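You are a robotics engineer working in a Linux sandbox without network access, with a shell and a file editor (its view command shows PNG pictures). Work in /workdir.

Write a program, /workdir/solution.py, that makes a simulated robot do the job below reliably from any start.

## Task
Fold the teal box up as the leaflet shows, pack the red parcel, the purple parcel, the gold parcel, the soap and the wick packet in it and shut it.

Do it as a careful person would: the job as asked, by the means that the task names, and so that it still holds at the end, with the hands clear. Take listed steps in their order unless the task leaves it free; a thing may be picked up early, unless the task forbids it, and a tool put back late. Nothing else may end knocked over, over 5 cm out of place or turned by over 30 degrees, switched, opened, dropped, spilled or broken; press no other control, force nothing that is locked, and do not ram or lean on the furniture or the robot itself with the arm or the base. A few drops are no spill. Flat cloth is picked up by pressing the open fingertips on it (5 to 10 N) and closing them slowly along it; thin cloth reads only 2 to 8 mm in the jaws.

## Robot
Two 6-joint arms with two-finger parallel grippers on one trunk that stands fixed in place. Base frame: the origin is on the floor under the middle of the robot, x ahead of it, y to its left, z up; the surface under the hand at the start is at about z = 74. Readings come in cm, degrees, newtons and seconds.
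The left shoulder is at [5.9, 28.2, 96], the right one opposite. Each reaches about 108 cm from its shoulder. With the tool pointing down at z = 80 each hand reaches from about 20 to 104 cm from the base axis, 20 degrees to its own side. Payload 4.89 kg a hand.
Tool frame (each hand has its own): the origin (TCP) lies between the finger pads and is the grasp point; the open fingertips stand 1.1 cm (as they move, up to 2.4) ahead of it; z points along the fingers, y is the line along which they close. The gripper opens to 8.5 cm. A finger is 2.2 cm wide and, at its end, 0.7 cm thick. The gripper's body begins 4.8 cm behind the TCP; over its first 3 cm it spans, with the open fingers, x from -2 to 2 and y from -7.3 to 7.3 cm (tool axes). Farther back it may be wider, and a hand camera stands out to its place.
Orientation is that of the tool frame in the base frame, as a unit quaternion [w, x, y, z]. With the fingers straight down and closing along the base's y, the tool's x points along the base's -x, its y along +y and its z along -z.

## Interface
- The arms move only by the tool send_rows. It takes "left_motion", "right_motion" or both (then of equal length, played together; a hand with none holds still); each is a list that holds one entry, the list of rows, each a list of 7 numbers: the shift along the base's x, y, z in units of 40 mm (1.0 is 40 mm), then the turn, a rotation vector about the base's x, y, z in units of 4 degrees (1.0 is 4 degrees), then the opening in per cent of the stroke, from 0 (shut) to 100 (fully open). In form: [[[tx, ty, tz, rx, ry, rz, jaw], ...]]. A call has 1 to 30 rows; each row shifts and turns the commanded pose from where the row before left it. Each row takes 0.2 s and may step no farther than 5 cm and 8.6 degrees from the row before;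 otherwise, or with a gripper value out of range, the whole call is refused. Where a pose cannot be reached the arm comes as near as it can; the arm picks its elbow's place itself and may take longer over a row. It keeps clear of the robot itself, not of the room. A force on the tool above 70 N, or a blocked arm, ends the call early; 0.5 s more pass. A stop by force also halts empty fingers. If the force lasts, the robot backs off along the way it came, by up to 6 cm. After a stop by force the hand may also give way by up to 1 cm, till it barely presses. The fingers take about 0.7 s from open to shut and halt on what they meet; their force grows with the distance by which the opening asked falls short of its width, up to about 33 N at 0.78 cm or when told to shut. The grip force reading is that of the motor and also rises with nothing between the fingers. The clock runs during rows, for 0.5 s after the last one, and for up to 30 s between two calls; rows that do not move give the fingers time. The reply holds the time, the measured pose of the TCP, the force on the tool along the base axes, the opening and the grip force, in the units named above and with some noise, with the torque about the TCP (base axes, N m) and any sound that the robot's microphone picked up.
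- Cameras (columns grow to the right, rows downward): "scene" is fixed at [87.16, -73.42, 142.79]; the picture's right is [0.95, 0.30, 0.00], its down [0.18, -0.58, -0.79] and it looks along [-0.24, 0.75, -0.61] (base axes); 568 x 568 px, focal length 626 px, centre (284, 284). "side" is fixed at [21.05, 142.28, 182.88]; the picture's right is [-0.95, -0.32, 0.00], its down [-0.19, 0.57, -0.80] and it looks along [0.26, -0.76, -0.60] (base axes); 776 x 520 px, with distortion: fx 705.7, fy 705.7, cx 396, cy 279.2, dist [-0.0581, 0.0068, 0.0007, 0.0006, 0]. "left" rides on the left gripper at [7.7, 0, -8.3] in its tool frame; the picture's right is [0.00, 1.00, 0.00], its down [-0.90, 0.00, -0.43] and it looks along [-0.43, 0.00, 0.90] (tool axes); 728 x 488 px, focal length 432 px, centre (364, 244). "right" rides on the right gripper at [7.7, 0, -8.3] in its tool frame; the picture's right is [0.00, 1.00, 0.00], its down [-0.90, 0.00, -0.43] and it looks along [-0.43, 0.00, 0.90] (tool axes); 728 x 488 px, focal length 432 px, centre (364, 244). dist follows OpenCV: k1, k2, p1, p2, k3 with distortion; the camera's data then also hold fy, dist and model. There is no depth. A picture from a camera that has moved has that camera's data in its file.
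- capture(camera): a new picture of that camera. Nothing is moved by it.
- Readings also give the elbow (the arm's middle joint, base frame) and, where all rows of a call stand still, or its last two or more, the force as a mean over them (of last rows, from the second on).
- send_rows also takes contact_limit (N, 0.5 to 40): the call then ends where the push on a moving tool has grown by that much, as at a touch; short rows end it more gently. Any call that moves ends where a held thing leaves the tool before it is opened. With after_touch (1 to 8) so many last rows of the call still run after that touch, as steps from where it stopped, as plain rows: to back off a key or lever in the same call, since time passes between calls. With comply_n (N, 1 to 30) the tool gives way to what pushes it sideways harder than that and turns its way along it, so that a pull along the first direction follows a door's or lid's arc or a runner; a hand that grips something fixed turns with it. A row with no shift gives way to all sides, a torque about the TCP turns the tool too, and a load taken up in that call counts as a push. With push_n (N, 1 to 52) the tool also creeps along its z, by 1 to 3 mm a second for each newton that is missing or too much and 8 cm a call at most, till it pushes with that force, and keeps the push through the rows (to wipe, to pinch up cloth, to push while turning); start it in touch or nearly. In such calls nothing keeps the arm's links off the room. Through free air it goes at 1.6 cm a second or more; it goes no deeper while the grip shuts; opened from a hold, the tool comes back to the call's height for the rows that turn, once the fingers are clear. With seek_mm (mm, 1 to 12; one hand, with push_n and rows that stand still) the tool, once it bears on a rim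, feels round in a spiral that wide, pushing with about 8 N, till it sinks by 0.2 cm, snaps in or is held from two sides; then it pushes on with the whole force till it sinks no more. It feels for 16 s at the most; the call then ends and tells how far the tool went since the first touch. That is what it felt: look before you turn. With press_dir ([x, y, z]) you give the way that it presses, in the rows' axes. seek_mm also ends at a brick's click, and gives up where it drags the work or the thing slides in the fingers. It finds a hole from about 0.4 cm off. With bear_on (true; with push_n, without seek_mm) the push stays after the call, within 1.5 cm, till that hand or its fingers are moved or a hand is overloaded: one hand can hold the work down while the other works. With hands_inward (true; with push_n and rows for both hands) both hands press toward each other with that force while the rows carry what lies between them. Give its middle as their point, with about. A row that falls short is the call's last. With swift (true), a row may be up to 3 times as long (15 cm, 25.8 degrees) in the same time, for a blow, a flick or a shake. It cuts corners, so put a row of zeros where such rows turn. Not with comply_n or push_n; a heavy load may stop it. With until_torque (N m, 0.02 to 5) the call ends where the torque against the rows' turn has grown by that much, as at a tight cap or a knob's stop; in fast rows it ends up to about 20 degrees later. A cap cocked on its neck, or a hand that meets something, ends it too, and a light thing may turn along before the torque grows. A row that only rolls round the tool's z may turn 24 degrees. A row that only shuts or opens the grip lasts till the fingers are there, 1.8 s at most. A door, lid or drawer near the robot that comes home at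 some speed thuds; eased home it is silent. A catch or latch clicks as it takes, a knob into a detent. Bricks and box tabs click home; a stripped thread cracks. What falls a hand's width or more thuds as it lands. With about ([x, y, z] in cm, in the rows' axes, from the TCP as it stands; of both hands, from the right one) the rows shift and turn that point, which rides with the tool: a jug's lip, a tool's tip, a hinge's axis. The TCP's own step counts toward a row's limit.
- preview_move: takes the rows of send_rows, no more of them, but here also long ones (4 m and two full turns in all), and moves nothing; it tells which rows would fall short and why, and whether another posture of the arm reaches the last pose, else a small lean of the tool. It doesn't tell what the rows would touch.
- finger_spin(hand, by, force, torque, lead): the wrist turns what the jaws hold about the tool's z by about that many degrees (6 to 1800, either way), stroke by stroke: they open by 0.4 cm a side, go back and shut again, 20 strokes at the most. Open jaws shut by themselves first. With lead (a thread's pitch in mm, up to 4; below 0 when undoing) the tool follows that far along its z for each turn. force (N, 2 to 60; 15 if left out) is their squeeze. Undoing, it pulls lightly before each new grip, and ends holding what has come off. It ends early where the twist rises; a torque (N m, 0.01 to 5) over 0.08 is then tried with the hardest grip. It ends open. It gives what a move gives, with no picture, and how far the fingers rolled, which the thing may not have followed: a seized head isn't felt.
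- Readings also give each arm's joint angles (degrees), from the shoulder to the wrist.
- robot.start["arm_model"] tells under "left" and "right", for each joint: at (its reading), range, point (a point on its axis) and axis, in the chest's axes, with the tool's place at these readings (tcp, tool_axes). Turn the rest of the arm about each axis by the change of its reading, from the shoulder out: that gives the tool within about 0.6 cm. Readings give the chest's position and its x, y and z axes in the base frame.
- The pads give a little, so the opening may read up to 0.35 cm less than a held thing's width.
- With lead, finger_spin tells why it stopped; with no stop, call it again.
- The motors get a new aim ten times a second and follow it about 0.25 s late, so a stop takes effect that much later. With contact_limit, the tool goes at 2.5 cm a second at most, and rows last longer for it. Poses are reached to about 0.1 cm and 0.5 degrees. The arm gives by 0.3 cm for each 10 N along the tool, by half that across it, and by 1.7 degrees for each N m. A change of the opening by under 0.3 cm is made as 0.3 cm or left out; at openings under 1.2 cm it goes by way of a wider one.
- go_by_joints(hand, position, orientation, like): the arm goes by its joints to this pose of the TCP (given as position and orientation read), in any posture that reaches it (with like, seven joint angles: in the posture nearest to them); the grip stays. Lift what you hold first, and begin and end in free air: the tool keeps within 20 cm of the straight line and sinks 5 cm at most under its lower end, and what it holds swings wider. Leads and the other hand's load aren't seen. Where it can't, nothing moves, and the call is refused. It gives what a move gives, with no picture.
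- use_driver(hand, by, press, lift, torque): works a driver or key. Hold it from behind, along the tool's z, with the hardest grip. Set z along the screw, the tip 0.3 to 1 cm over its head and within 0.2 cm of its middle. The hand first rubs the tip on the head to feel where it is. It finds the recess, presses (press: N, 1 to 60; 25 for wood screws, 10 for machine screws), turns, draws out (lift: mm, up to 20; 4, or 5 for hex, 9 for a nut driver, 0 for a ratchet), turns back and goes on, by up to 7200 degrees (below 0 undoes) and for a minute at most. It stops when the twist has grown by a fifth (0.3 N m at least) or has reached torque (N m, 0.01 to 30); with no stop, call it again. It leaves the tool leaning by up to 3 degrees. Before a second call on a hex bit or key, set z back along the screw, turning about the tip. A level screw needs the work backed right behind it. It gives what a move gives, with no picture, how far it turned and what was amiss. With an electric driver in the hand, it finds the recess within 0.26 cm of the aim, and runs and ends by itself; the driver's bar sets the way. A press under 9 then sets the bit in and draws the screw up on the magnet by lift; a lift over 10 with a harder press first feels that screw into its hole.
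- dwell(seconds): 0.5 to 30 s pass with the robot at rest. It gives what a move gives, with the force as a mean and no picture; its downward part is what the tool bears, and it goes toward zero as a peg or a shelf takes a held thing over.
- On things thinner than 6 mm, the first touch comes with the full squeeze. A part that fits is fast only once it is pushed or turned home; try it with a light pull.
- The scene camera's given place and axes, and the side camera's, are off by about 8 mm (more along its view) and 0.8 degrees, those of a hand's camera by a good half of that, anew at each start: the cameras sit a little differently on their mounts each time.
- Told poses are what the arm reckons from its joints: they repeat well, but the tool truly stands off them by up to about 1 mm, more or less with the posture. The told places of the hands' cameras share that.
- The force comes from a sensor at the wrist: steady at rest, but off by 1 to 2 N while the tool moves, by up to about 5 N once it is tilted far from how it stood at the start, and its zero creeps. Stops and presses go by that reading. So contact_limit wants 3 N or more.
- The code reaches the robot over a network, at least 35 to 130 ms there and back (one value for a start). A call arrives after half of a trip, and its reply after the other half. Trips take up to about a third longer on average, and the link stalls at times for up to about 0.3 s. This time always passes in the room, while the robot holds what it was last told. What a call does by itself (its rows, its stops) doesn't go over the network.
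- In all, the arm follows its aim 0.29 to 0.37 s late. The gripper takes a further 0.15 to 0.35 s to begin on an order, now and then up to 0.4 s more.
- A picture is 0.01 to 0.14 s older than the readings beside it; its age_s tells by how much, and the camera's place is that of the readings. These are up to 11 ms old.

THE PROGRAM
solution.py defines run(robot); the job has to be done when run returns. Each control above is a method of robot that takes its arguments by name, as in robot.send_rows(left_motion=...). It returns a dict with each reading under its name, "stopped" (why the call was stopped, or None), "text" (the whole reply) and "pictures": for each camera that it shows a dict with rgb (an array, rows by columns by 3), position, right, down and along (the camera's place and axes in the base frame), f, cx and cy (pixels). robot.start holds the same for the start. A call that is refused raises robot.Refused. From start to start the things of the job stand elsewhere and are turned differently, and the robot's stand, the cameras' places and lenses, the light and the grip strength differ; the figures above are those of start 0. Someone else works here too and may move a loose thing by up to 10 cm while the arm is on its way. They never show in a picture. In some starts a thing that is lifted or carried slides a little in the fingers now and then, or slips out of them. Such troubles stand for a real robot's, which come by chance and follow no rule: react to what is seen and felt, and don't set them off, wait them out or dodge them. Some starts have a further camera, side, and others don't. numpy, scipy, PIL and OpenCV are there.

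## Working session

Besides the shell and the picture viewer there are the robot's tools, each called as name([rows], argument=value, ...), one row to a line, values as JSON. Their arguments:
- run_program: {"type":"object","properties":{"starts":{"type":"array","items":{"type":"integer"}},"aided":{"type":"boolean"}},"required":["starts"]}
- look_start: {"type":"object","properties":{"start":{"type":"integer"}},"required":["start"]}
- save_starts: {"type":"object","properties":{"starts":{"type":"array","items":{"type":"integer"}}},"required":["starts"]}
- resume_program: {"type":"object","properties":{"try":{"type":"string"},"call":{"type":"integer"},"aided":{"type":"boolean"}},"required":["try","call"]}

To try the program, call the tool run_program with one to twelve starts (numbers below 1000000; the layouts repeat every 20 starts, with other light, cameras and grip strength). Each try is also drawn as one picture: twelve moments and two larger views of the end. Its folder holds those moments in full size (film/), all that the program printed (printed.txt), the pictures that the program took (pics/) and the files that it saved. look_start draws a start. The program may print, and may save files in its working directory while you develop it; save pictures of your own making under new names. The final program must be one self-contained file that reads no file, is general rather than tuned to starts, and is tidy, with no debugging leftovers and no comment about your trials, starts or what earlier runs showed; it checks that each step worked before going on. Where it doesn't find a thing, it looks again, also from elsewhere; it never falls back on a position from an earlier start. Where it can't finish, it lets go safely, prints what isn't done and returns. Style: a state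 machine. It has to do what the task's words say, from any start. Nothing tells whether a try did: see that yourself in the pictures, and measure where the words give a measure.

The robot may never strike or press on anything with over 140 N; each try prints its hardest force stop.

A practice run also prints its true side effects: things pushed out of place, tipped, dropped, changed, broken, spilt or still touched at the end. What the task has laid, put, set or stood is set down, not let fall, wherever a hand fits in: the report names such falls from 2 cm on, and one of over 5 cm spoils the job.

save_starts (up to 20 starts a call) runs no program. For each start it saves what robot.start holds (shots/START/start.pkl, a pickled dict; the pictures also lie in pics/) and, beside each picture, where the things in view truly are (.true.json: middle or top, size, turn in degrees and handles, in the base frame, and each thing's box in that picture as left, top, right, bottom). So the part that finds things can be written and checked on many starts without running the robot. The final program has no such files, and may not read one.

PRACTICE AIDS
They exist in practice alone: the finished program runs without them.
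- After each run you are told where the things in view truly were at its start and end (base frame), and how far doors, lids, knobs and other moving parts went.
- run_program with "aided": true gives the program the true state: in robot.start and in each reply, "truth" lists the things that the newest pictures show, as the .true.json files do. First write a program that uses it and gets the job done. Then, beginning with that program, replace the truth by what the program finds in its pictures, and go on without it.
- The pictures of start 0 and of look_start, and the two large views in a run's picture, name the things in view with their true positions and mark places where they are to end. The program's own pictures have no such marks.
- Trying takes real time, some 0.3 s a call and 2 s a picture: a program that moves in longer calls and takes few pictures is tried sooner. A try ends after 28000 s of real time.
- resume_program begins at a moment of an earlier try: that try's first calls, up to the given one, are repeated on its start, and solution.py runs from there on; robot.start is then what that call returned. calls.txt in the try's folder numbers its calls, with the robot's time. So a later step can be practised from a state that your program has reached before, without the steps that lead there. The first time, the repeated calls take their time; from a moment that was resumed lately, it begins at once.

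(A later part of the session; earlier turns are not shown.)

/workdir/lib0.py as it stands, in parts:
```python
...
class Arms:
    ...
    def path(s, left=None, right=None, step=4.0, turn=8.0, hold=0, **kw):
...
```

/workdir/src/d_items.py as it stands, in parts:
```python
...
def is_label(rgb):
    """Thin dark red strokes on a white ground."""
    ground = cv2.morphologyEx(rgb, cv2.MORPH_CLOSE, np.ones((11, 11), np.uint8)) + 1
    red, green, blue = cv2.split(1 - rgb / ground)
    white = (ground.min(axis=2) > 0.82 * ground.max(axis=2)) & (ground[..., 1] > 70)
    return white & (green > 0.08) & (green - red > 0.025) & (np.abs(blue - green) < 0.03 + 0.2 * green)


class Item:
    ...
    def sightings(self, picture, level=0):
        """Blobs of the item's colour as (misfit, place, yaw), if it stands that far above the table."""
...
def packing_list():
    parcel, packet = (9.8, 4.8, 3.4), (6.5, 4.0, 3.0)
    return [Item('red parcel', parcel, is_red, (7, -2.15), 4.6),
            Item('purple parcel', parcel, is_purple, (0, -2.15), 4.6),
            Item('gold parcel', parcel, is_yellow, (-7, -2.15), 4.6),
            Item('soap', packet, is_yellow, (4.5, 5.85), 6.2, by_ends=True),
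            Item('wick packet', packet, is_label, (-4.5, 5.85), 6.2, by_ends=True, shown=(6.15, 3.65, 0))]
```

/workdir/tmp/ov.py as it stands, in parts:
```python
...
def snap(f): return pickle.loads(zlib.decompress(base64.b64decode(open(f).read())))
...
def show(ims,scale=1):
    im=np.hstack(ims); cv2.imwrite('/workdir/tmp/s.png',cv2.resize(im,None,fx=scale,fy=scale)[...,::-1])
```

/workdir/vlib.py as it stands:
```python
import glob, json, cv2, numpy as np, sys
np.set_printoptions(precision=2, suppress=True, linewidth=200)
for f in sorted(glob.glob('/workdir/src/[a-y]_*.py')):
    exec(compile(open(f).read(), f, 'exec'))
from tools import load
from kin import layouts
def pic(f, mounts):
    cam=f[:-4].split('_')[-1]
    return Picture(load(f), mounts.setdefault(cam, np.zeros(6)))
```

run_program(starts=[83,85,87,88,89,91], aided=true)

```text
start 83: the program ran to its end; ended at 805 s after 288 calls; force stops 0; side effects: none; picture: runs/057_start83/film.png
truly, at the start (base frame, cm): teal box middle [65.2, -18.8, 74.1], turned -3.0 degrees; red parcel middle [53.9, -52.8, 75.7], turned 68.0 degrees; teal box inside top [65.2, -18.6, 74.3], turned -3.0 degrees; purple parcel middle [66.2, -48.6, 75.7], turned 27.0 degrees; gold parcel middle [54.7, 26.3, 75.7], turned 5.0 degrees; soap middle [89.0, -38.0, 75.5], turned -102.0 degrees; wick packet middle [69.2, 32.1, 75.5], turned 55.0 degrees; teal box left lid wing middle [52.9, 7.0, 74.1], turned to 0.0 degrees (shut 90.0, open 0.0); teal box inner wall middle [64.3, -36.9, 74.1], turned to 0.0 degrees (shut 90.0, open 0.0); teal box wall top middle [64.4, -34.2, 74.1], turned to -0.0 degrees (shut 90.0, open 0.0); teal box lid middle [66.5, 5.9, 74.1], turned to 0.0 degrees (shut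 90.0, open 0.0); teal box left back ear middle [51.3, -5.4, 74.1], turned to 0.0 degrees (shut 90.0, open 0.0); teal box left front ear middle [50.0, -30.7, 74.1], turned to 0.0 degrees (shut 90.0, open 0.0); teal box front wall middle [64.6, -31.4, 74.1], turned to -0.0 degrees (shut 90.0, open 0.0); teal box back wall middle [65.9, -6.2, 74.1], turned to -0.0 degrees (shut 90.0, open 0.0); teal box lid flap middle [67.2, 17.6, 74.1], turned to 0.0 degrees (shut 90.0, open 0.0)
truly, at the end (base frame, cm): teal box middle [65.5, -18.6, 74.1], turned -6.0 degrees; red parcel middle [72.2, -21.5, 76.0], turned 84.0 degrees; teal box inside top [65.5, -18.4, 74.3], turned -6.0 degrees; purple parcel middle [65.2, -20.8, 76.0], turned 84.0 degrees; gold parcel middle [58.4, -20.0, 76.0], turned 84.0 degrees; soap middle [70.5, -13.0, 75.8], turned 174.0 degrees; wick packet middle [61.6, -12.5, 75.8], turned -6.0 degrees; teal box wall top middle [64.6, -28.4, 79.1], turned to 84.2 degrees (shut 90.0, open 0.0); teal box left front ear middle [55.4, -27.5, 76.6], turned to 89.6 degrees (shut 90.0, open 0.0); teal box front wall middle [64.5, -28.7, 76.6], turned to 89.4 degrees (shut 90.0, open 0.0); teal box inner wall middle [64.6, -28.0, 76.7], turned to 94.9 degrees (shut 90.0, open 0.0); teal box lid flap middle [64.7, -27.3, 76.4], turned to 102.5 degrees (shut 90.0, open 0.0); teal box right front ear middle [73.7, -29.3, 76.6], turned to 89.6 degrees (shut 90.0, open 0.0); teal box lid middle [65.5, -18.2, 78.7], turned to 91.3 degrees (shut 90.0, open 0.0); teal box left side middle [53.4, -17.4, 76.6], turned to 89.6 degrees (shut 90.0, open 0.0); teal box left lid wing middle [53.8, -17.3, 76.8], turned to 87.8 degrees (shut 90.0, open 0.0)
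truly, parts that move: teal box left lid wing turns from 90 (shut) to 0 (open) degrees: 0 at the start, 0 to 90.9 on the way, 87.8 at the end; teal box inner wall turns from 90 (shut) to 0 (open) degrees: 0 at the start, 0 to 107.3 on the way, 94.9 at the end; teal box wall top turns from 90 (shut) to 0 (open) degrees: -0 at the start, -0 to 98.3 on the way, 84.2 at the end; teal box lid turns from 90 (shut) to 0 (open) degrees: 0 at the start, 0 to 91.3 on the way, 91.3 at the end; teal box left back ear turns from 90 (shut) to 0 (open) degrees: 0 at the start, -53.9 to 163.4 on the way, 96.4 at the end; teal box left front ear turns from 90 (shut) to 0 (open) degrees: 0 at the start, -53.9 to 150.6 on the way, 89.6 at the end; teal box front wall turns from 90 (shut) to 0 (open) degrees: -0 at the start, -0 to 90.5 on the way, 89.4 at the end; teal box back wall turns from 90 (shut) to 0 (open) degrees: -0 at the start, -0.1 to 90.7 on the way, 90.7 at the end
== survey #0 == fold_sides #9   drag left [-0.11  2.    0.  ]
  look#25 r 65.3 -16.9 -3.2 q0.98 [1. 1.] err[-0.1  -0.08] 0.2 t0 
  look#47 r 65.5 -16.8 -3.2 q0.98 [87. 92.] err[ 0.04 -0.05] 0.2 t0 fside=87 nside=91
== fold_front_ears #47   ear 88  ear 89== fold_front_wall #61 == seat_front_wall #80     #84 ['heard: click, click']
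== fold_back_ears #85   ear 98  ear 98== raise_back_wall #106   look#108 l 65.5 -17.0 -2.8 q0.99 [0.] err[-0.   -0.13] -0.2 t0 
  look#120 l 65.5 -17.1 -3.0 q0.97 [33.] err[0.08 0.01] 0.0 t0 back=31
== lay_lid_open #120   look#128 l 65.6 -17.1 -3.1 q0.99 [0.] err[ 0.03 -0.05] 0.1 t0 
== pack #128 grip True 5.7 == pack #143 grip True 5.5 == pack #157 grip True 7.4 == pack #171 grip True 4.7 == pack #185   spot#190 wick True [ 0.44 48.64] 61 err[0.58 0.61] -3 z75.5
grip True 6.3   spot#199 wick True [-4.78  5.42] -4 err[0.32 0.19] 4 z75.8
== fold_lid_edges #199   look#208 l 65.5 -17.0 -3.1 q0.99 [1. 1. 1.] err[-0.03 -0.08] 0.1 t0 flap=1
  look#236 l 65.3 -17.2 -4.0 q0.91 [ 98.  49. 121.] err[ 0.23 -0.07] 0.0 t0 fwing=100 nwing=39 flap=103
== bring_lid_up #236   look#246 l 65.4 -17.2 -4.1 q0.98 [0.] err[ 0.13 -0.11] 0.1 t0 
  look#259 l 65.5 -17.3 -4.5 q0.77 [39.] err[ 0.03 -0.31] -0.5 t0 
== shut_lid #259   look#268 r 65.6 -17.5 -4.6 q0.89 [92. 25.] err[-0.13 -0.11] -0.4 t0 lid=26 back=91
  look#283 r 65.5 -18.5 -5.5 q0.96 [90. 90.] err[-0.02 -0.06] -0.5 t0 nwing=88 lid=91
  look#285 r 65.6 -18.5 -5.7 q0.97 [89. 90.] err[-0.04 -0.06] -0.3 t0 nwing=88 lid=91
END t804 nwing=88 flap=102 lid=91 top=84 inner=95

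start 85: the program ran to its end; ended at 832 s after 292 calls; force stops 0; side effects: none; picture: runs/057_start85/film.png
truly, at the start (base frame, cm): teal box middle [71.8, -16.0, 74.1], turned -17.0 degrees; red parcel middle [94.2, -35.3, 75.7], turned 129.0 degrees; teal box inside top [71.8, -15.8, 74.3], turned -17.0 degrees; purple parcel middle [68.1, -43.4, 75.7], turned 116.0 degrees; gold parcel middle [60.4, 33.7, 75.7], turned -146.0 degrees; soap middle [57.0, -52.3, 75.5], turned 128.0 degrees; wick packet middle [87.2, 32.5, 75.5], turned -157.0 degrees; teal box left front ear middle [54.2, -24.0, 74.1], turned to 0.0 degrees (shut 90.0, open 0.0); teal box left lid wing middle [65.9, 11.9, 74.1], turned to 0.0 degrees (shut 90.0, open 0.0); teal box inner wall middle [66.6, -33.4, 74.1], turned to 0.0 degrees (shut 90.0, open 0.0); teal box wall top middle [67.4, -30.7, 74.1], turned to -0.0 degrees (shut 90.0, open 0.0); teal box front wall middle [68.2, -28.1, 74.1], turned to -0.0 degrees (shut 90.0, open 0.0); teal box left back ear middle [61.4, 0.2, 74.1], turned to 0.0 degrees (shut 90.0, open 0.0); teal box left side middle [57.8, -11.8, 74.1], turned to 0.0 degrees (shut 90.0, open 0.0); teal box lid middle [78.8, 7.7, 74.1], turned to 0.0 degrees (shut 90.0, open 0.0); teal box lid flap middle [82.2, 18.9, 74.1], turned to 0.0 degrees (shut 90.0, open 0.0)
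truly, at the end (base frame, cm): teal box middle [62.1, -12.4, 74.1], turned -19.0 degrees; red parcel middle [68.0, -16.6, 76.0], turned 70.0 degrees; purple parcel middle [61.4, -14.2, 76.0], turned 71.0 degrees; gold parcel middle [54.7, -11.8, 76.0], turned -109.0 degrees; soap middle [68.3, -8.3, 75.8], turned 161.0 degrees; wick packet middle [59.8, -4.8, 75.8], turned 162.0 degrees; teal box wall top middle [58.9, -21.7, 79.1], turned to 83.8 degrees (shut 90.0, open 0.0); teal box left front ear middle [50.1, -18.7, 76.6], turned to 89.6 degrees (shut 90.0, open 0.0); teal box front wall middle [58.8, -22.0, 76.6], turned to 89.4 degrees (shut 90.0, open 0.0); teal box inner wall middle [59.0, -21.3, 76.7], turned to 95.3 degrees (shut 90.0, open 0.0); teal box lid flap middle [59.3, -20.6, 76.4], turned to 102.6 degrees (shut 90.0, open 0.0); teal box right front ear middle [67.6, -24.7, 76.6], turned to 89.6 degrees (shut 90.0, open 0.0); teal box lid middle [62.2, -12.0, 78.7], turned to 91.4 degrees (shut 90.0, open 0.0); teal box left side middle [50.6, -8.4, 76.6], turned to 89.6 degrees (shut 90.0, open 0.0); teal box left lid wing middle [51.0, -8.4, 76.8], turned to 87.8 degrees (shut 90.0, open 0.0); teal box right lid wing middle [72.9, -15.9, 76.8], turned to 100.6 degrees (shut 90.0, open 0.0)
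truly, parts that move: teal box left front ear turns from 90 (shut) to 0 (open) degrees: 0 at the start, -47.8 to 151.1 on the way, 89.6 at the end; teal box left lid wing turns from 90 (shut) to 0 (open) degrees: 0 at the start, 0 to 96.1 on the way, 87.8 at the end; teal box inner wall turns from 90 (shut) to 0 (open) degrees: 0 at the start, 0 to 108 on the way, 95.3 at the end; teal box wall top turns from 90 (shut) to 0 (open) degrees: -0 at the start, -0 to 97.8 on the way, 83.8 at the end; teal box front wall turns from 90 (shut) to 0 (open) degrees: -0 at the start, -0 to 90.5 on the way, 89.4 at the end; teal box left back ear turns from 90 (shut) to 0 (open) degrees: 0 at the start, -47.8 to 164 on the way, 96.8 at the end; teal box left side turns from 90 (shut) to 0 (open) degrees: 0 at the start, 0 to 151.5 on the way, 89.6 at the end; teal box lid turns from 90 (shut) to 0 (open) degrees: 0 at the start, -2.8 to 91.4 on the way, 91.4 at the end
== survey #0 == fold_sides #9   drag left [-10.05   2.22   0.  ]
  look#25 r 61.9 -10.6 -17.1 q1.00 [0. 3.] err[ 0.05 -0.02] 0.1 t0 
  look#48 r 62.0 -10.6 -17.0 q1.00 [88. 91.] err[ 0.13 -0.05] 0.0 t0 fside=87 nside=90
== fold_front_ears #48   ear 86  ear 90== fold_front_wall #62 == seat_front_wall #81     #85 ['heard: click, click']
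== fold_back_ears #86   ear 96  ear 98== raise_back_wall #107   look#109 l 62.2 -10.6 -17.1 q0.98 [-0.] err[-0.03 -0.13] 0.1 t0 
  look#121 l 62.1 -10.7 -17.4 q0.96 [31.] err[ 0.15 -0.06] 0.4 t0 back=32
== lay_lid_open #121   look#129 l 62.2 -10.6 -17.4 q1.00 [-0.] err[ 0.07 -0.16] 0.4 t0 
== pack #129 grip True 8.7 == pack #144   spot#149 purp False [ 15.41 -29.48] -47 err[8.23 0.57] 9 z75.7
grip True 8.8 == pack #162 grip True 9.1 == pack #176 grip True 18.7 == pack #190   spot#195 wick True [11.28 48.16] 39 err[-0.14  0.54] 2 z75.5
grip True 8.0 == fold_lid_edges #204   look#213 l 62.2 -10.7 -17.4 q0.99 [ 0. -0. -2.] err[ 0.07 -0.12] 0.4 t0 flap=1
  look#242 l 62.2 -10.8 -17.2 q0.82 [ 98.  53. 104.] err[ 0.37 -0.1 ] 0.2 t0 fwing=101 nwing=40 flap=103
== bring_lid_up #242   look#252 l 62.5 -10.8 -17.1 q0.94 [1.] err[ 0.05 -0.15] 0.1 t0 
  look#263 l 62.4 -11.0 -17.6 q0.97 [36.] err[ 0.15 -0.19] -0.4 t0 
== shut_lid #263   look#272 r 62.6 -11.2 -17.8 q0.88 [92. 25.] err[-0.03 -0.11] -0.2 t0 lid=26 back=91
  look#287 r 62.1 -12.3 -18.8 q0.89 [90. 90.] err[ 0.05 -0.09] -0.2 t0 lid=91
  look#289 r 62.0 -12.3 -19.0 q0.94 [94. 90.] err[ 0.1  -0.07] 0.0 t0 nwing=88 lid=91
END t832 fwing=101 nwing=88 flap=103 lid=91 top=84 inner=95

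start 87: the program ran to its end; ended at 658 s after 277 calls; force stops 0; side effects: none; picture: runs/057_start87/film.png
truly, at the start (base frame, cm): teal box middle [58.6, -14.7, 74.1], turned 19.0 degrees; red parcel middle [71.7, -40.2, 75.7], turned -59.0 degrees; teal box inside top [58.5, -14.5, 74.3], turned 19.0 degrees; purple parcel middle [45.8, -44.7, 75.7], turned 35.0 degrees; gold parcel middle [42.8, 33.1, 75.7], turned 163.0 degrees; soap middle [62.1, -52.1, 75.5], turned -76.0 degrees; wick packet middle [71.6, 16.5, 75.5], turned 32.0 degrees; teal box inner wall middle [64.5, -31.8, 74.1], turned to 0.0 degrees (shut 90.0, open 0.0); teal box wall top middle [63.6, -29.2, 74.1], turned to -0.0 degrees (shut 90.0, open 0.0); teal box front wall middle [62.7, -26.6, 74.1], turned to -0.0 degrees (shut 90.0, open 0.0); teal box left front ear middle [49.0, -31.5, 74.1], turned to 0.0 degrees (shut 90.0, open 0.0); teal box lid middle [50.4, 8.7, 74.1], turned to 0.0 degrees (shut 90.0, open 0.0); teal box back wall middle [54.4, -2.7, 74.1], turned to -0.0 degrees (shut 90.0, open 0.0); teal box right lid wing middle [63.2, 13.5, 74.1], turned to 0.0 degrees (shut 90.0, open 0.0); teal box right back ear middle [68.2, 2.0, 74.1], turned to 0.0 degrees (shut 90.0, open 0.0); teal box lid flap middle [46.6, 19.7, 74.1], turned to 0.0 degrees (shut 90.0, open 0.0)
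truly, at the end (base frame, cm): teal box middle [62.2, -22.3, 74.1], turned 16.0 degrees; red parcel middle [69.5, -22.2, 76.0], turned -74.0 degrees; teal box inside top [62.2, -22.1, 74.3], turned 16.0 degrees; purple parcel middle [62.8, -24.2, 76.0], turned 106.0 degrees; gold parcel middle [56.1, -26.2, 76.0], turned 107.0 degrees; soap middle [64.9, -15.1, 75.8], turned -163.0 degrees; wick packet middle [71.6, 16.5, 75.5], turned 32.0 degrees; teal box right lid wing middle [68.3, 5.6, 74.2], turned to 0.0 degrees (shut 90.0, open 0.0); teal box lid flap middle [52.0, 12.7, 74.2], turned to 1.4 degrees (shut 90.0, open 0.0); teal box lid middle [55.3, 1.5, 74.2], turned to -0.9 degrees (shut 90.0, open 0.0); teal box wall top middle [65.0, -31.7, 79.1], turned to 84.7 degrees (shut 90.0, open 0.0); teal box right back ear middle [68.7, -10.5, 76.6], turned to 96.9 degrees (shut 90.0, open 0.0); leaflet middle [89.2, -5.9, 87.3], turned -83.0 degrees; teal box left front ear middle [56.2, -34.3, 76.6], turned to 89.6 degrees (shut 90.0, open 0.0); teal box front wall middle [65.1, -32.0, 76.6], turned to 89.4 degrees (shut 90.0, open 0.0); teal box inner wall middle [64.9, -31.3, 76.7], turned to 94.5 degrees (shut 90.0, open 0.0)
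truly, parts that move: teal box inner wall turns from 90 (shut) to 0 (open) degrees: 0 at the start, 0 to 107.5 on the way, 94.5 at the end; teal box wall top turns from 90 (shut) to 0 (open) degrees: -0 at the start, -0 to 98 on the way, 84.7 at the end; teal box front wall turns from 90 (shut) to 0 (open) degrees: -0 at the start, -0 to 90.5 on the way, 89.4 at the end; teal box left front ear turns from 90 (shut) to 0 (open) degrees: 0 at the start, -51.3 to 153 on the way, 89.6 at the end; teal box lid turns from 90 (shut) to 0 (open) degrees: 0 at the start, -2.7 to 10.4 on the way, -0.9 at the end; teal box back wall turns from 90 (shut) to 0 (open) degrees: -0 at the start, -0.4 to 90.5 on the way, 0.7 at the end; teal box right lid wing turns from 90 (shut) to 0 (open) degrees: 0 at the start, 0 to 0 on the way, 0 at the end; teal box right back ear turns from 90 (shut) to 0 (open) degrees: 0 at the start, -28.1 to 163.4 on the way, 96.9 at the end
== survey #0 == fold_sides #9   drag left [-0.3   2.22  0.  ]
  look#25 r 57.6 -12.9 19.0 q1.00 [1. 1.] err[ 0.04 -0.06] 0.0 t0 
  look#47 r 57.7 -12.7 18.8 q0.99 [87. 92.] err[ 0.13 -0.14] 0.2 t0 fside=87 nside=91
== fold_front_ears #47   ear 88  ear 91== fold_front_wall #61 == seat_front_wall #80     #84 ['heard: click, click']
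== fold_back_ears #85   drag right [ 2.11 -9.19  0.  ]
  drag right [-0.61  1.28  0.  ]
  drag right [-1.25 -0.67  0.  ]
  ear 98  ear 98== raise_back_wall #127   look#129 l 62.0 -22.0 16.6 q1.00 [-0.] err[ 0.11 -0.16] 0.4 t0 
  look#142 l 62.2 -22.3 16.3 q0.97 [31.] err[0.1 0. ] -0.3 t0 back=32
== lay_lid_open #142   look#150 l 62.2 -22.1 16.4 q1.00 [-0.] err[ 0.05 -0.19] -0.4 t0 
== pack #150 grip True 9.1 == pack #165 grip True 8.1 == pack #179 grip True 8.8 == pack #193 grip True 17.6 == pack #207   spot#212 wick False [19.8  34.44] 16 err[ 0.12 -0.  ] -0 z75.5
  spot#216 wick False [19.82 34.42] 16 err[0.1  0.02] -0 z75.5
  spot#220 wick False [19.85 34.47] 15 err[ 0.09 -0.03] 0 z75.5
  spot#224 wick False [19.83 34.45] 16 err[ 0.1  -0.01] -0 z75.5
  spot#228 wick False [19.85 34.46] 16 err[ 0.08 -0.03] 0 z75.5
!! #228 the wick packet is not found at rest
    flap=1 lid=-1 top=85 inner=94 fbear=97
== pack #230   spot#235 wick False [19.84 34.44] 16 err[ 0.09 -0.  ] -0 z75.5
  spot#239 wick False [19.84 34.42] 16 err[0.07 0.01] -0 z75.5
  spot#243 wick False [19.84 34.43] 16 err[0.08 0.01] 0 z75.5
  spot#247 wick False [19.84 34.45] 16 err[ 0.08 -0.01] -0 z75.5
  spot#251 wick False [19.83 34.45] 16 err[ 0.1  -0.01] -0 z75.5
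!! #251 the wick packet is not found at rest
    flap=1 lid=-1 top=85 inner=94 fbear=97
== pack #253   spot#258 wick False [19.86 34.43] 16 err[ 0.07 -0.  ] 0 z75.5
  spot#262 wick False [19.83 34.44] 16 err[ 0.09 -0.  ] -0 z75.5
  spot#266 wick False [19.84 34.42] 16 err[0.08 0.02] -0 z75.5
  spot#270 wick False [19.83 34.44] 16 err[ 0.09 -0.  ] 0 z75.5
  spot#274 wick False [19.83 34.42] 16 err[0.09 0.01] -0 z75.5
!! #274 the wick packet is not found at rest
    flap=1 lid=-1 top=85 inner=94 fbear=97
Not done, from "pack" on: the wick packet is not found at rest
END t658 flap=1 lid=-1 top=85 inner=94 fbear=97

start 88: the program ran to its end; ended at 802 s after 282 calls; force stops 0; side effects: none; picture: runs/057_start88/film.png
truly, at the start (base frame, cm): teal box middle [68.1, -6.7, 74.1], turned 9.0 degrees; red parcel middle [58.9, -43.1, 75.7], turned 25.0 degrees; teal box inside top [68.1, -6.6, 74.3], turned 9.0 degrees; purple parcel middle [77.7, -46.6, 75.7], turned 28.0 degrees; gold parcel middle [62.3, 40.9, 75.7], turned -58.0 degrees; soap middle [88.9, -39.7, 75.5], turned 145.0 degrees; wick packet middle [88.4, 46.4, 75.5], turned 68.0 degrees; teal box lid middle [64.3, 17.7, 74.1], turned to 0.0 degrees (shut 90.0, open 0.0); teal box back wall middle [66.2, 5.7, 74.1], turned to -0.0 degrees (shut 90.0, open 0.0); teal box left lid wing middle [50.8, 15.9, 74.1], turned to 0.0 degrees (shut 90.0, open 0.0); teal box left back ear middle [51.8, 3.4, 74.1], turned to 0.0 degrees (shut 90.0, open 0.0); teal box lid flap middle [62.6, 29.2, 74.1], turned to 0.0 degrees (shut 90.0, open 0.0); teal box left front ear middle [55.7, -21.6, 74.1], turned to 0.0 degrees (shut 90.0, open 0.0); teal box inner wall middle [70.9, -24.7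, 74.1], turned to 0.0 degrees (shut 90.0, open 0.0); teal box right lid wing middle [77.8, 20.1, 74.1], turned to 0.0 degrees (shut 90.0, open 0.0); teal box right back ear middle [80.6, 7.9, 74.1], turned to 0.0 degrees (shut 90.0, open 0.0)
truly, at the end (base frame, cm): teal box middle [69.0, -8.4, 74.1], turned 7.0 degrees; red parcel middle [76.1, -9.4, 76.0], turned 97.0 degrees; teal box inside top [69.0, -8.2, 74.3], turned 7.0 degrees; purple parcel middle [69.2, -10.3, 76.0], turned 97.0 degrees; gold parcel middle [62.2, -11.1, 76.0], turned -83.0 degrees; soap middle [72.7, -1.9, 75.8], turned -172.0 degrees; wick packet middle [63.8, -3.1, 75.8], turned 8.0 degrees; teal box wall top middle [70.3, -18.1, 79.1], turned to 82.4 degrees (shut 90.0, open 0.0); teal box left front ear middle [61.1, -19.3, 76.6], turned to 89.6 degrees (shut 90.0, open 0.0); teal box front wall middle [70.3, -18.5, 76.6], turned to 89.5 degrees (shut 90.0, open 0.0); teal box inner wall middle [70.2, -17.7, 76.7], turned to 96.7 degrees (shut 90.0, open 0.0); teal box lid flap middle [70.1, -17.0, 76.4], turned to 102.6 degrees (shut 90.0, open 0.0); teal box right front ear middle [79.4, -16.9, 76.6], turned to 89.6 degrees (shut 90.0, open 0.0); teal box lid middle [69.0, -7.9, 78.7], turned to 91.3 degrees (shut 90.0, open 0.0); teal box left lid wing middle [57.3, -9.7, 76.8], turned to 87.8 degrees (shut 90.0, open 0.0); teal box left side middle [56.9, -9.9, 76.6], turned to 89.6 degrees (shut 90.0, open 0.0)
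truly, parts that move: teal box lid turns from 90 (shut) to 0 (open) degrees: 0 at the start, -2.7 to 91.3 on the way, 91.3 at the end; teal box back wall turns from 90 (shut) to 0 (open) degrees: -0 at the start, -1.2 to 90.7 on the way, 90.7 at the end; teal box left lid wing turns from 90 (shut) to 0 (open) degrees: 0 at the start, 0 to 91.8 on the way, 87.8 at the end; teal box left back ear turns from 90 (shut) to 0 (open) degrees: 0 at the start, -41.9 to 165.2 on the way, 97.4 at the end; teal box lid flap turns from 90 (shut) to 0 (open) degrees: 0 at the start, 0 to 172 on the way, 102.6 at the end; teal box left front ear turns from 90 (shut) to 0 (open) degrees: 0 at the start, -41.9 to 150.7 on the way, 89.6 at the end; teal box inner wall turns from 90 (shut) to 0 (open) degrees: 0 at the start, 0 to 108.5 on the way, 96.7 at the end; teal box right lid wing turns from 90 (shut) to 0 (open) degrees: 0 at the start, 0 to 169.8 on the way, 100.3 at the end
== survey #0 == fold_sides #9   look#18 r 68.1 -6.8 8.7 q1.00 [1. 1.] err[0.04 0.01] 0.3 t0 
  look#41 r 68.3 -6.7 9.1 q0.99 [87. 90.] err[ 0.08 -0.01] -0.1 t0 fside=87 nside=89
== fold_front_ears #41   ear 87  ear 88== fold_front_wall #55 == seat_front_wall #74     #78 ['heard: click, click']
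== fold_back_ears #79   ear 98  ear 99== raise_back_wall #100   look#102 l 68.5 -6.7 9.1 q0.99 [0.] err[ 0.03 -0.15] -0.1 t0 
  look#114 l 68.5 -6.8 8.7 q0.96 [31.] err[0.08 0.03] 0.3 t0 back=32
== lay_lid_open #114   look#122 l 68.6 -6.7 8.8 q1.00 [0.] err[-0.01 -0.08] 0.2 t0 
== pack #122 grip True 7.6 == pack #137 grip True 8.5 == pack #151 grip True 8.7 == pack #165 grip True 17.1 == pack #179   spot#184 wick True [27.48 49.1 ] 62 err[0.13 0.41] -3 z75.5
grip True 7.8 == fold_lid_edges #193   look#202 l 68.6 -6.7 8.7 q0.99 [ 1.  1. -1.] err[ 0.02 -0.08] 0.3 t0 flap=1
  look#231 l 68.6 -6.9 8.7 q0.98 [102.  43. 104.] err[ 0.09 -0.11] 0.3 t0 fwing=100 nwing=41 flap=103
== bring_lid_up #231   look#241 l 68.7 -6.9 8.7 q0.98 [0.] err[ 0.01 -0.14] 0.3 t0 
  look#253 l 68.7 -7.3 8.5 q0.87 [36.] err[ 0.25 -0.  ] -0.5 t0 
== shut_lid #253   look#262 r 68.8 -7.4 8.2 q0.90 [90. 27.] err[0.02 0.13] -0.2 t0 lid=27 back=91
  look#277 r 69.0 -8.4 7.3 q0.98 [90. 90.] err[0.05 0.02] -0.3 t0 nwing=88 lid=91
  look#279 r 68.9 -8.4 7.2 q0.96 [94. 90.] err[0.06 0.03] -0.2 t0 nwing=88 lid=91
END t802 nwing=88 flap=103 lid=91 top=82 inner=97

start 89: the program ran to its end; ended at 792 s after 293 calls; force stops 0; side effects: none; picture: runs/057_start89/film.png
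truly, at the start (base frame, cm): teal box middle [61.0, 1.2, 74.1], turned 6.0 degrees; red parcel middle [62.3, -33.0, 75.7], turned -156.0 degrees; teal box inside top [61.0, 1.4, 74.3], turned 6.0 degrees; purple parcel middle [90.0, -32.2, 75.7], turned -59.0 degrees; gold parcel middle [58.2, 51.7, 75.7], turned -176.0 degrees; soap middle [50.5, -38.0, 75.5], turned -162.0 degrees; wick packet middle [86.0, 41.6, 75.5], turned 153.0 degrees; teal box inner wall middle [62.7, -16.9, 74.1], turned to 0.0 degrees (shut 90.0, open 0.0); teal box lid middle [58.6, 25.8, 74.1], turned to 0.0 degrees (shut 90.0, open 0.0); teal box wall top middle [62.5, -14.1, 74.1], turned to -0.0 degrees (shut 90.0, open 0.0); teal box lid flap middle [57.4, 37.4, 74.1], turned to 0.0 degrees (shut 90.0, open 0.0); teal box left front ear middle [47.7, -12.9, 74.1], turned to 0.0 degrees (shut 90.0, open 0.0); teal box right lid wing middle [72.1, 27.5, 74.1], turned to 0.0 degrees (shut 90.0, open 0.0); teal box front wall middle [62.2, -11.4, 74.1], turned to -0.0 degrees (shut 90.0, open 0.0); teal box back wall middle [59.7, 13.8, 74.1], turned to -0.0 degrees (shut 90.0, open 0.0); teal box left lid wing middle [45.0, 24.8, 74.1], turned to 0.0 degrees (shut 90.0, open 0.0)
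truly, at the end (base frame, cm): teal box middle [61.3, -0.7, 74.1], turned 2.0 degrees; red parcel middle [68.3, -2.7, 76.0], turned -88.0 degrees; purple parcel middle [61.3, -2.5, 76.0], turned -89.0 degrees; gold parcel middle [54.3, -3.0, 76.0], turned 92.0 degrees; soap middle [65.6, 5.6, 75.8], turned -179.0 degrees; wick packet middle [56.5, 5.0, 75.8], turned -178.0 degrees; teal box wall top middle [61.6, -10.6, 79.1], turned to 84.5 degrees (shut 90.0, open 0.0); teal box left front ear middle [52.4, -10.9, 76.6], turned to 89.6 degrees (shut 90.0, open 0.0); teal box front wall middle [61.6, -10.9, 76.6], turned to 89.4 degrees (shut 90.0, open 0.0); teal box inner wall middle [61.6, -10.2, 76.7], turned to 94.7 degrees (shut 90.0, open 0.0); teal box lid flap middle [61.6, -9.4, 76.3], turned to 102.6 degrees (shut 90.0, open 0.0); teal box right front ear middle [70.8, -10.3, 76.6], turned to 89.6 degrees (shut 90.0, open 0.0); teal box lid middle [61.2, -0.3, 78.7], turned to 91.5 degrees (shut 90.0, open 0.0); teal box left side middle [49.1, -1.2, 76.6], turned to 89.7 degrees (shut 90.0, open 0.0); teal box left lid wing middle [49.5, -1.0, 76.7], turned to 87.8 degrees (shut 90.0, open 0.0); teal box right lid wing middle [72.6, -0.2, 76.8], turned to 100.2 degrees (shut 90.0, open 0.0)
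truly, parts that move: teal box inner wall turns from 90 (shut) to 0 (open) degrees: 0 at the start, 0 to 106.3 on the way, 94.7 at the end; teal box lid turns from 90 (shut) to 0 (open) degrees: 0 at the start, 0 to 91.5 on the way, 91.5 at the end; teal box wall top turns from 90 (shut) to 0 (open) degrees: -0 at the start, -0 to 97.8 on the way, 84.5 at the end; teal box lid flap turns from 90 (shut) to 0 (open) degrees: 0 at the start, 0 to 172 on the way, 102.6 at the end; teal box left front ear turns from 90 (shut) to 0 (open) degrees: 0 at the start, -41.2 to 150.5 on the way, 89.6 at the end; teal box right lid wing turns from 90 (shut) to 0 (open) degrees: 0 at the start, 0 to 169.8 on the way, 100.2 at the end; teal box front wall turns from 90 (shut) to 0 (open) degrees: -0 at the start, -0 to 90.5 on the way, 89.4 at the end; teal box back wall turns from 90 (shut) to 0 (open) degrees: -0 at the start, -0.2 to 90.7 on the way, 90.7 at the end
== survey #0 == fold_sides #21   look#30 r 60.9 1.2 5.5 q1.00 [0. 2.] err[ 0.05 -0.03] 0.5 t0 
  look#52 r 61.0 1.4 5.2 q0.99 [87. 90.] err[ 0.15 -0.08] -0.2 t0 fside=87 nside=89
== fold_front_ears #52   ear 88  ear 89== fold_front_wall #66 == seat_front_wall #85     #89 ['heard: click, click']
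== fold_back_ears #90   ear 98  ear 98== raise_back_wall #111   look#113 l 61.2 1.2 5.5 q0.99 [-0.] err[-0.03 -0.11] 0.5 t0 
  look#125 l 61.3 1.4 5.2 q0.85 [34.] err[-0.14 -0.27] -0.2 t0 back=31
== lay_lid_open #125   look#133 l 61.3 1.1 5.3 q0.99 [-0.] err[-0.07 -0.04] -0.3 t0 
== pack #133 grip True 5.8 == pack #148 grip True 7.1 == pack #162 grip True 7.3 == pack #176 grip True 18.9   spot#190 soap True [4.54 5.84] -2 err[0.05 0.32] 1 z75.8
== pack #190 grip True 6.8 == fold_lid_edges #204   look#213 l 61.3 1.1 5.3 q1.00 [-0.  0. -2.] err[-0.06  0.  ] -0.3 t0 flap=1
  look#242 l 61.1 1.0 4.5 q0.99 [102.  43. 122.] err[-0.04 -0.07] -0.5 t0 fwing=100 nwing=41 flap=103
== bring_lid_up #242   look#252 l 61.1 1.0 4.7 q0.99 [0.] err[-0.02 -0.07] 0.3 t0 
  look#264 l 61.1 0.4 4.3 q0.91 [38.] err[ 0.06 -0.14] -0.3 t0 
== shut_lid #264   look#273 r 61.2 0.2 3.9 q0.83 [90. 27.] err[-0.13  0.02] 0.1 t0 lid=26 back=91
  look#288 r 61.2 -0.8 2.0 q0.96 [90. 90.] err[0.1  0.06] -0.0 t0 lid=92
  look#290 r 61.3 -0.8 1.8 q0.93 [90. 90.] err[-0.04  0.06] 0.2 t0 nwing=88 lid=92
END t792 fwing=100 nwing=88 flap=103 lid=92 top=84 inner=95

start 91: the program ran to its end; ended at 855 s after 313 calls; force stops 0; side effects: gift pack lid is still touched; picture: runs/057_start91/film.png
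truly, at the start (base frame, cm): teal box middle [73.5, 5.8, 74.1], turned -15.0 degrees; red parcel middle [57.8, -21.2, 75.7], turned 82.0 degrees; teal box inside top [73.5, 6.0, 74.3], turned -15.0 degrees; purple parcel middle [71.1, -31.4, 75.7], turned 120.0 degrees; gold parcel middle [57.7, 45.6, 75.7], turned -87.0 degrees; soap middle [85.6, -20.1, 75.5], turned -134.0 degrees; wick packet middle [76.6, 54.4, 75.5], turned -119.0 degrees; teal box left lid wing middle [66.7, 33.5, 74.1], turned to 0.0 degrees (shut 90.0, open 0.0); teal box lid middle [79.8, 29.7, 74.1], turned to 0.0 degrees (shut 90.0, open 0.0); teal box left front ear middle [56.1, -2.8, 74.1], turned to 0.0 degrees (shut 90.0, open 0.0); teal box left back ear middle [62.5, 21.7, 74.1], turned to 0.0 degrees (shut 90.0, open 0.0); teal box lid flap middle [82.7, 41.0, 74.1], turned to 0.0 degrees (shut 90.0, open 0.0); teal box inner wall middle [68.8, -11.7, 74.1], turned to 0.0 degrees (shut 90.0, open 0.0); teal box wall top middle [69.5, -9.1, 74.1], turned to -0.0 degrees (shut 90.0, open 0.0); teal box back wall middle [76.7, 18.0, 74.1], turned to -0.0 degrees (shut 90.0, open 0.0); teal box front wall middle [70.2, -6.4, 74.1], turned to -0.0 degrees (shut 90.0, open 0.0)
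truly, at the end (base frame, cm): teal box middle [69.8, 3.4, 74.1], turned -19.0 degrees; red parcel middle [76.0, -0.6, 76.0], turned 72.0 degrees; teal box inside top [69.9, 3.6, 74.3], turned -19.0 degrees; purple parcel middle [69.4, 1.5, 76.0], turned 71.0 degrees; gold parcel middle [62.7, 3.7, 76.0], turned -108.0 degrees; soap middle [76.1, 7.7, 75.8], turned 162.0 degrees; wick packet middle [67.6, 10.6, 75.8], turned 162.0 degrees; teal box right lid wing middle [81.8, 3.3, 87.0], turned to 100.5 degrees (shut 90.0, open 0.0); teal box lid flap middle [69.6, 2.6, 95.4], turned to 84.1 degrees (shut 90.0, open 0.0); teal box lid middle [71.6, 8.7, 87.6], turned to 27.2 degrees (shut 90.0, open 0.0); teal box left lid wing middle [58.8, 11.7, 87.3], turned to 40.6 degrees (shut 90.0, open 0.0); teal box right side middle [81.4, -0.5, 76.6], turned to 88.9 degrees (shut 90.0, open 0.0); teal box right back ear middle [81.9, 9.4, 76.7], turned to 95.4 degrees (shut 90.0, open 0.0); teal box back wall middle [73.1, 13.0, 76.6], turned to 90.7 degrees (shut 90.0, open 0.0); teal box wall top middle [66.7, -5.9, 79.1], turned to 83.1 degrees (shut 90.0, open 0.0); teal box inner wall middle [66.8, -5.6, 76.7], turned to 96.0 degrees (shut 90.0, open 0.0)
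truly, parts that move: teal box left lid wing turns from 90 (shut) to 0 (open) degrees: 0 at the start, 0 to 82.7 on the way, 40.6 at the end; teal box lid turns from 90 (shut) to 0 (open) degrees: 0 at the start, -2.7 to 27.5 on the way, 27.2 at the end; teal box left front ear turns from 90 (shut) to 0 (open) degrees: 0 at the start, -35.6 to 151.1 on the way, 89.6 at the end; teal box left back ear turns from 90 (shut) to 0 (open) degrees: 0 at the start, -35.6 to 162.1 on the way, 95.7 at the end; teal box lid flap turns from 90 (shut) to 0 (open) degrees: 0 at the start, 0 to 172 on the way, 84.1 at the end; teal box inner wall turns from 90 (shut) to 0 (open) degrees: 0 at the start, 0 to 107.2 on the way, 96 at the end; teal box wall top turns from 90 (shut) to 0 (open) degrees: -0 at the start, -0 to 98.2 on the way, 83.1 at the end; teal box back wall turns from 90 (shut) to 0 (open) degrees: -0 at the start, -0.2 to 90.7 on the way, 90.7 at the end
== survey #0 == fold_sides #9   drag left [-3.61 -2.    0.  ]
  look#25 r 69.6 4.8 -14.1 q0.99 [1. 3.] err[-0.    0.03] 0.1 t0 
  look#48 r 69.8 4.8 -14.2 q0.99 [87. 89.] err[ 0.1  -0.01] 0.2 t0 fside=87 nside=88
== fold_front_ears #48   ear 87  ear 90== fold_front_wall #62 == seat_front_wall #81     #85 ['heard: click, click']
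== fold_back_ears #86   ear 98  ear 97== raise_back_wall #107   look#109 l 69.9 4.6 -14.3 q1.00 [-0.] err[-0.07 -0.05] 0.3 t0 
  look#122 l 69.8 4.4 -14.6 q0.97 [31.] err[0.   0.22] -0.4 t0 back=32
== lay_lid_open #122   look#130 l 69.9 4.6 -14.5 q0.99 [-0.] err[-0.09  0.01] -0.5 t0 
== pack #130 grip True 7.3 == pack #146 grip True 9.2 == pack #160 grip True 9.2 == pack #174 grip True 17.7 == pack #188 grip True 8.7 == fold_lid_edges #202   look#211 l 69.8 4.6 -14.6 q0.99 [-0. -1. -1.] err[-0.03  0.02] -0.4 t0 flap=1
  look#240 l 69.8 4.5 -15.1 q0.97 [102.  44. 106.] err[-0.01 -0.09] 0.1 t0 fwing=101 nwing=41 flap=103
== bring_lid_up #240   look#250 l 69.8 4.4 -14.8 q0.97 [0.] err[-0.06 -0.06] -0.2 t0 
  look#261 l 69.5 4.2 -15.4 q0.92 [36.] err[0.15 0.04] 0.4 t0 
== shut_lid #261   look#270 r 69.6 4.2 -15.6 q0.92 [90. 27.] err[0.06 0.06] 0.6 t0 lid=27 back=91
    #272 ['right hand out of reach, approached as far as the arm can: row 2 (row 2: the arm would meet the other arm; short by 1.7 cm and 0.0 degrees)']
!! #272 a pose is out of reach
    fwing=101 nwing=41 flap=103 lid=27 back=91 top=83 fbear=95
== shut_lid #274   look#289 r 69.7 3.7 -17.4 q0.90 [90. 28.] err[0.04 0.09] 0.4 t0 lid=27 back=91
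    #291 ['right hand out of reach, approached as far as the arm can: row 1 (row 1: the arm would meet the other arm; short by 0.3 cm and 0.0 degrees)']
!! #291 a pose is out of reach
    fwing=101 nwing=41 flap=92 lid=27 back=91 top=83 fbear=95
== shut_lid #293   look#308 r 69.8 3.4 -18.7 q0.89 [90. 28.] err[-0.01 -0.01] -0.3 t0 lid=27 back=91
    #310 ['right hand out of reach, approached as far as the arm can: row 1 (row 1: the arm would meet the other arm; short by 1.7 cm and 0.0 degrees)']
!! #310 a pose is out of reach
    fwing=100 nwing=41 flap=84 lid=27 back=91 top=83 inner=96 fbear=95
Not done, from "shut_lid" on: a pose is out of reach
END t855 fwing=100 nwing=41 flap=84 lid=27 back=91 top=83 inner=96 fbear=95
```

```bash
cd /workdir; ls runs/057_start87/pics | grep png | sed -n '30,50p' | tr '\n' ' '; echo; ls runs/057_start91/pics | grep png | tail -14 | tr '\n' ' '; cat tmp/ov.py; cat tools.py
```

```text
207_right.png 209_right.png 218_right.png 222_left.png 224_left.png 233_left.png 237_right.png 239_right.png 248_right.png 252_left.png 254_left.png 256_left.png 258_left.png 260_left.png 262_left.png 264_left.png 266_left.png 268_left.png 270_left.png 271_scene.png 275_left.png 
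295_left.png 307_left.png 315_right.png 317_right.png 320_scene.png 323_right.png 335_right.png 337_right.png 340_scene.png 343_right.png 354_right.png 357_right.png 360_scene.png 362_scene.png import sys; sys.path.insert(0,'/workdir')
from vlib import *
import pickle,zlib,base64
def snap(f): return pickle.loads(zlib.decompress(base64.b64decode(open(f).read())))
def overlay(b,p):
    im=np.uint8(p.rgb).copy()
    found,normals,edges,n=b.outline_matches(p,4)
    places=b.frame().to_base(b.folded(RIM_PANELS,RIM_PLACES)); px=p.project(places)
    sil=b.silhouette(p)
    cv2.drawContours(im,cv2.findContours(sil,cv2.RETR_LIST,cv2.CHAIN_APPROX_NONE)[0],-1,(255,0,0),1)
    for e in edges: cv2.circle(im,tuple(np.int32(e)),2,(255,255,0),-1)
    print('in view',n,'found',len(edges))
    return im
def show(ims,scale=1):
    im=np.hstack(ims); cv2.imwrite('/workdir/tmp/s.png',cv2.resize(im,None,fx=scale,fy=scale)[...,::-1])
import numpy as np, cv2, json, glob, sys
def load(f):
    c = json.load(open(f[:-4]+'.json'))
    for k in ('position','right','down','along','dist'):
        if k in c: c[k]=np.array(c[k],float)
    c['rgb']=cv2.imread(f)[:,:,::-1].copy()
    return c
def project(c,P):
    d=P-c['position']; z=d@c['along']; x=d@c['right']/z; y=d@c['down']/z
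    if 'dist' in c:
        k1,k2,p1,p2,k3=c['dist']; r2=x*x+y*y; g=1+k1*r2+k2*r2**2+k3*r2**3
        x,y=x*g+2*p1*x*y+p2*(r2+2*x*x), y*g+p1*(r2+2*y*y)+2*p2*x*y
    return np.stack([c['cx']+c['f']*x, c['cy']+c.get('fy',c['f'])*y],-1)
def ortho(c,o,yaw,ur,vr,z,res=0.05):
    u=np.arange(ur[0],ur[1],res); v=np.arange(vr[1],vr[0],-res)
    U,V=np.meshgrid(u,v); a=np.radians(yaw)
    P=np.stack([o[0]+U*np.cos(a)-V*np.sin(a),o[1]+U*np.sin(a)+V*np.cos(a),np.full_like(U,z)],-1)
    q=project(c,P).astype(np.float32)-0.5
    return cv2.remap(c['rgb'],q[...,0],q[...,1],cv2.INTER_CUBIC)
def grid(im,ur,vr,res,step=2):
    im=im.copy()
    for u in np.arange(np.ceil(ur[0]/step)*step,ur[1],step):
        x=int(round((u-ur[0])/res)); im[:12,x]=255; cv2.putText(im,str(int(u)),(x+2,24),0,0.4,(255,0,0),1)
    for v in np.arange(np.ceil(vr[0]/step)*step,vr[1],step):
        y=min(im.shape[0]-1,int(round((vr[1]-v)/res))); im[y,:12]=255; cv2.putText(im,str(int(v)),(14,y+4),0,0.4,(255,0,0),1)
    return im
def sheet(files,out,cols=2,scale=1.0,size=None):
    ims=[cv2.imread(f) for f in files]
    H=max(i.shape[0] for i in ims); W=max(i.shape[1] for i in ims)
    t=[]
    for f,i in zip(files,ims):
        p=np.zeros((H,W,3),np.uint8); p[:i.shape[0],:i.shape[1]]=i
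        p=cv2.resize(p,None,fx=scale,fy=scale,interpolation=cv2.INTER_AREA if scale<1 else cv2.INTER_CUBIC)
        cv2.putText(p,f.split('/')[-1][:-4],(4,16),0,0.55,(0,0,255),2); t.append(p)
    while len(t)%cols: t.append(np.zeros_like(t[0]))
    cv2.imwrite(out,np.vstack([np.hstack(t[i:i+cols]) for i in range(0,len(t),cols)]))
if __name__=='__main__':
    # tools.py run cols scale pattern...
    run=sorted(glob.glob(f'runs/{sys.argv[1]}*'))[-1] if sys.argv[1]!='last' else sorted(glob.glob('runs/*'))[-1]
    fs=[]
    for p in sys.argv[4:]: fs+=sorted(f for f in glob.glob(f'{run}/pics/{p}.png') if '/000_' not in f)
    print(run,[f.split('/')[-1] for f in fs])
    sheet(fs,'tmp/s.png',int(sys.argv[2]),float(sys.argv[3]))
```

```bash
cd /workdir; python3 - <<'E'
import sys; sys.path.insert(0,'/workdir/tmp')
from ov import *
d=snap('runs/057_start87/snap_207.txt')
it=packing_list()[4]
ims=[]
for n in (222,224):
    p=pic(f'runs/057_start87/pics/{n}_left.png',d['mounts'])
    print([(round(a,2),b.round(1),round(c)) for a,b,c in it.sightings(p)])
    m=np.uint8(p.rgb).copy(); ims.append(m.copy()); m[is_label(p.rgb)]=(255,0,255); ims.append(m)
show([np.vstack(ims[:2]),np.vstack(ims[2:])],0.8)
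E
```

```text
[]
[]
```

View /workdir/tmp/s.png

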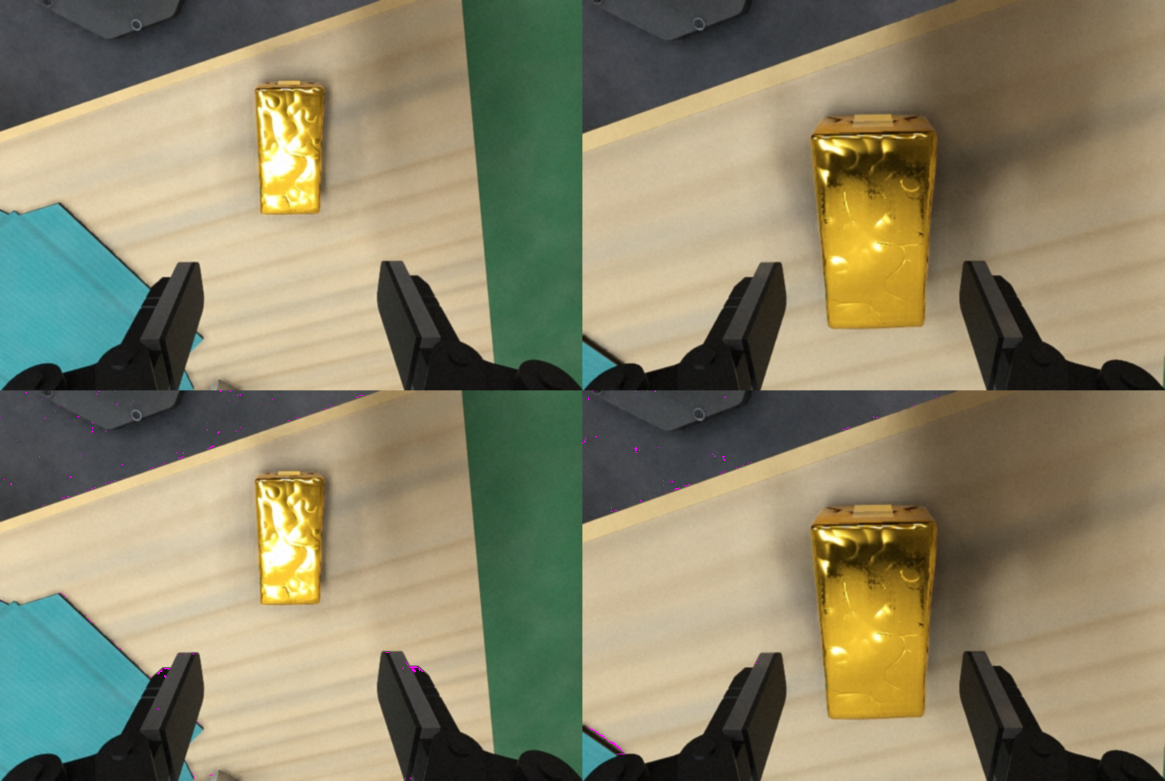

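```bash
cd /workdir; python3 - <<'E'
import sys; sys.path.insert(0,'/workdir/tmp')
from ov import *
d=snap('runs/057_start87/snap_207.txt')
it=packing_list()[4]
ims=[]
for n in (252,254):
    p=pic(f'runs/057_start87/pics/{n}_left.png',d['mounts'])
    print([(round(a,2),b.round(1),round(c)) for a,b,c in it.sightings(p)])
    m=np.uint8(p.rgb).copy(); ims.append(m.copy()); m[is_label(p.rgb)]=(255,0,255); ims.append(m)
show([np.vstack(ims[:2]),np.vstack(ims[2:])],0.9)
E
```

```text
[(np.float64(0.03), array([71.5, 16.5, 74. ]), 32)]
[(np.float64(0.54), array([70.4, 15.9, 74. ]), 213)]
```

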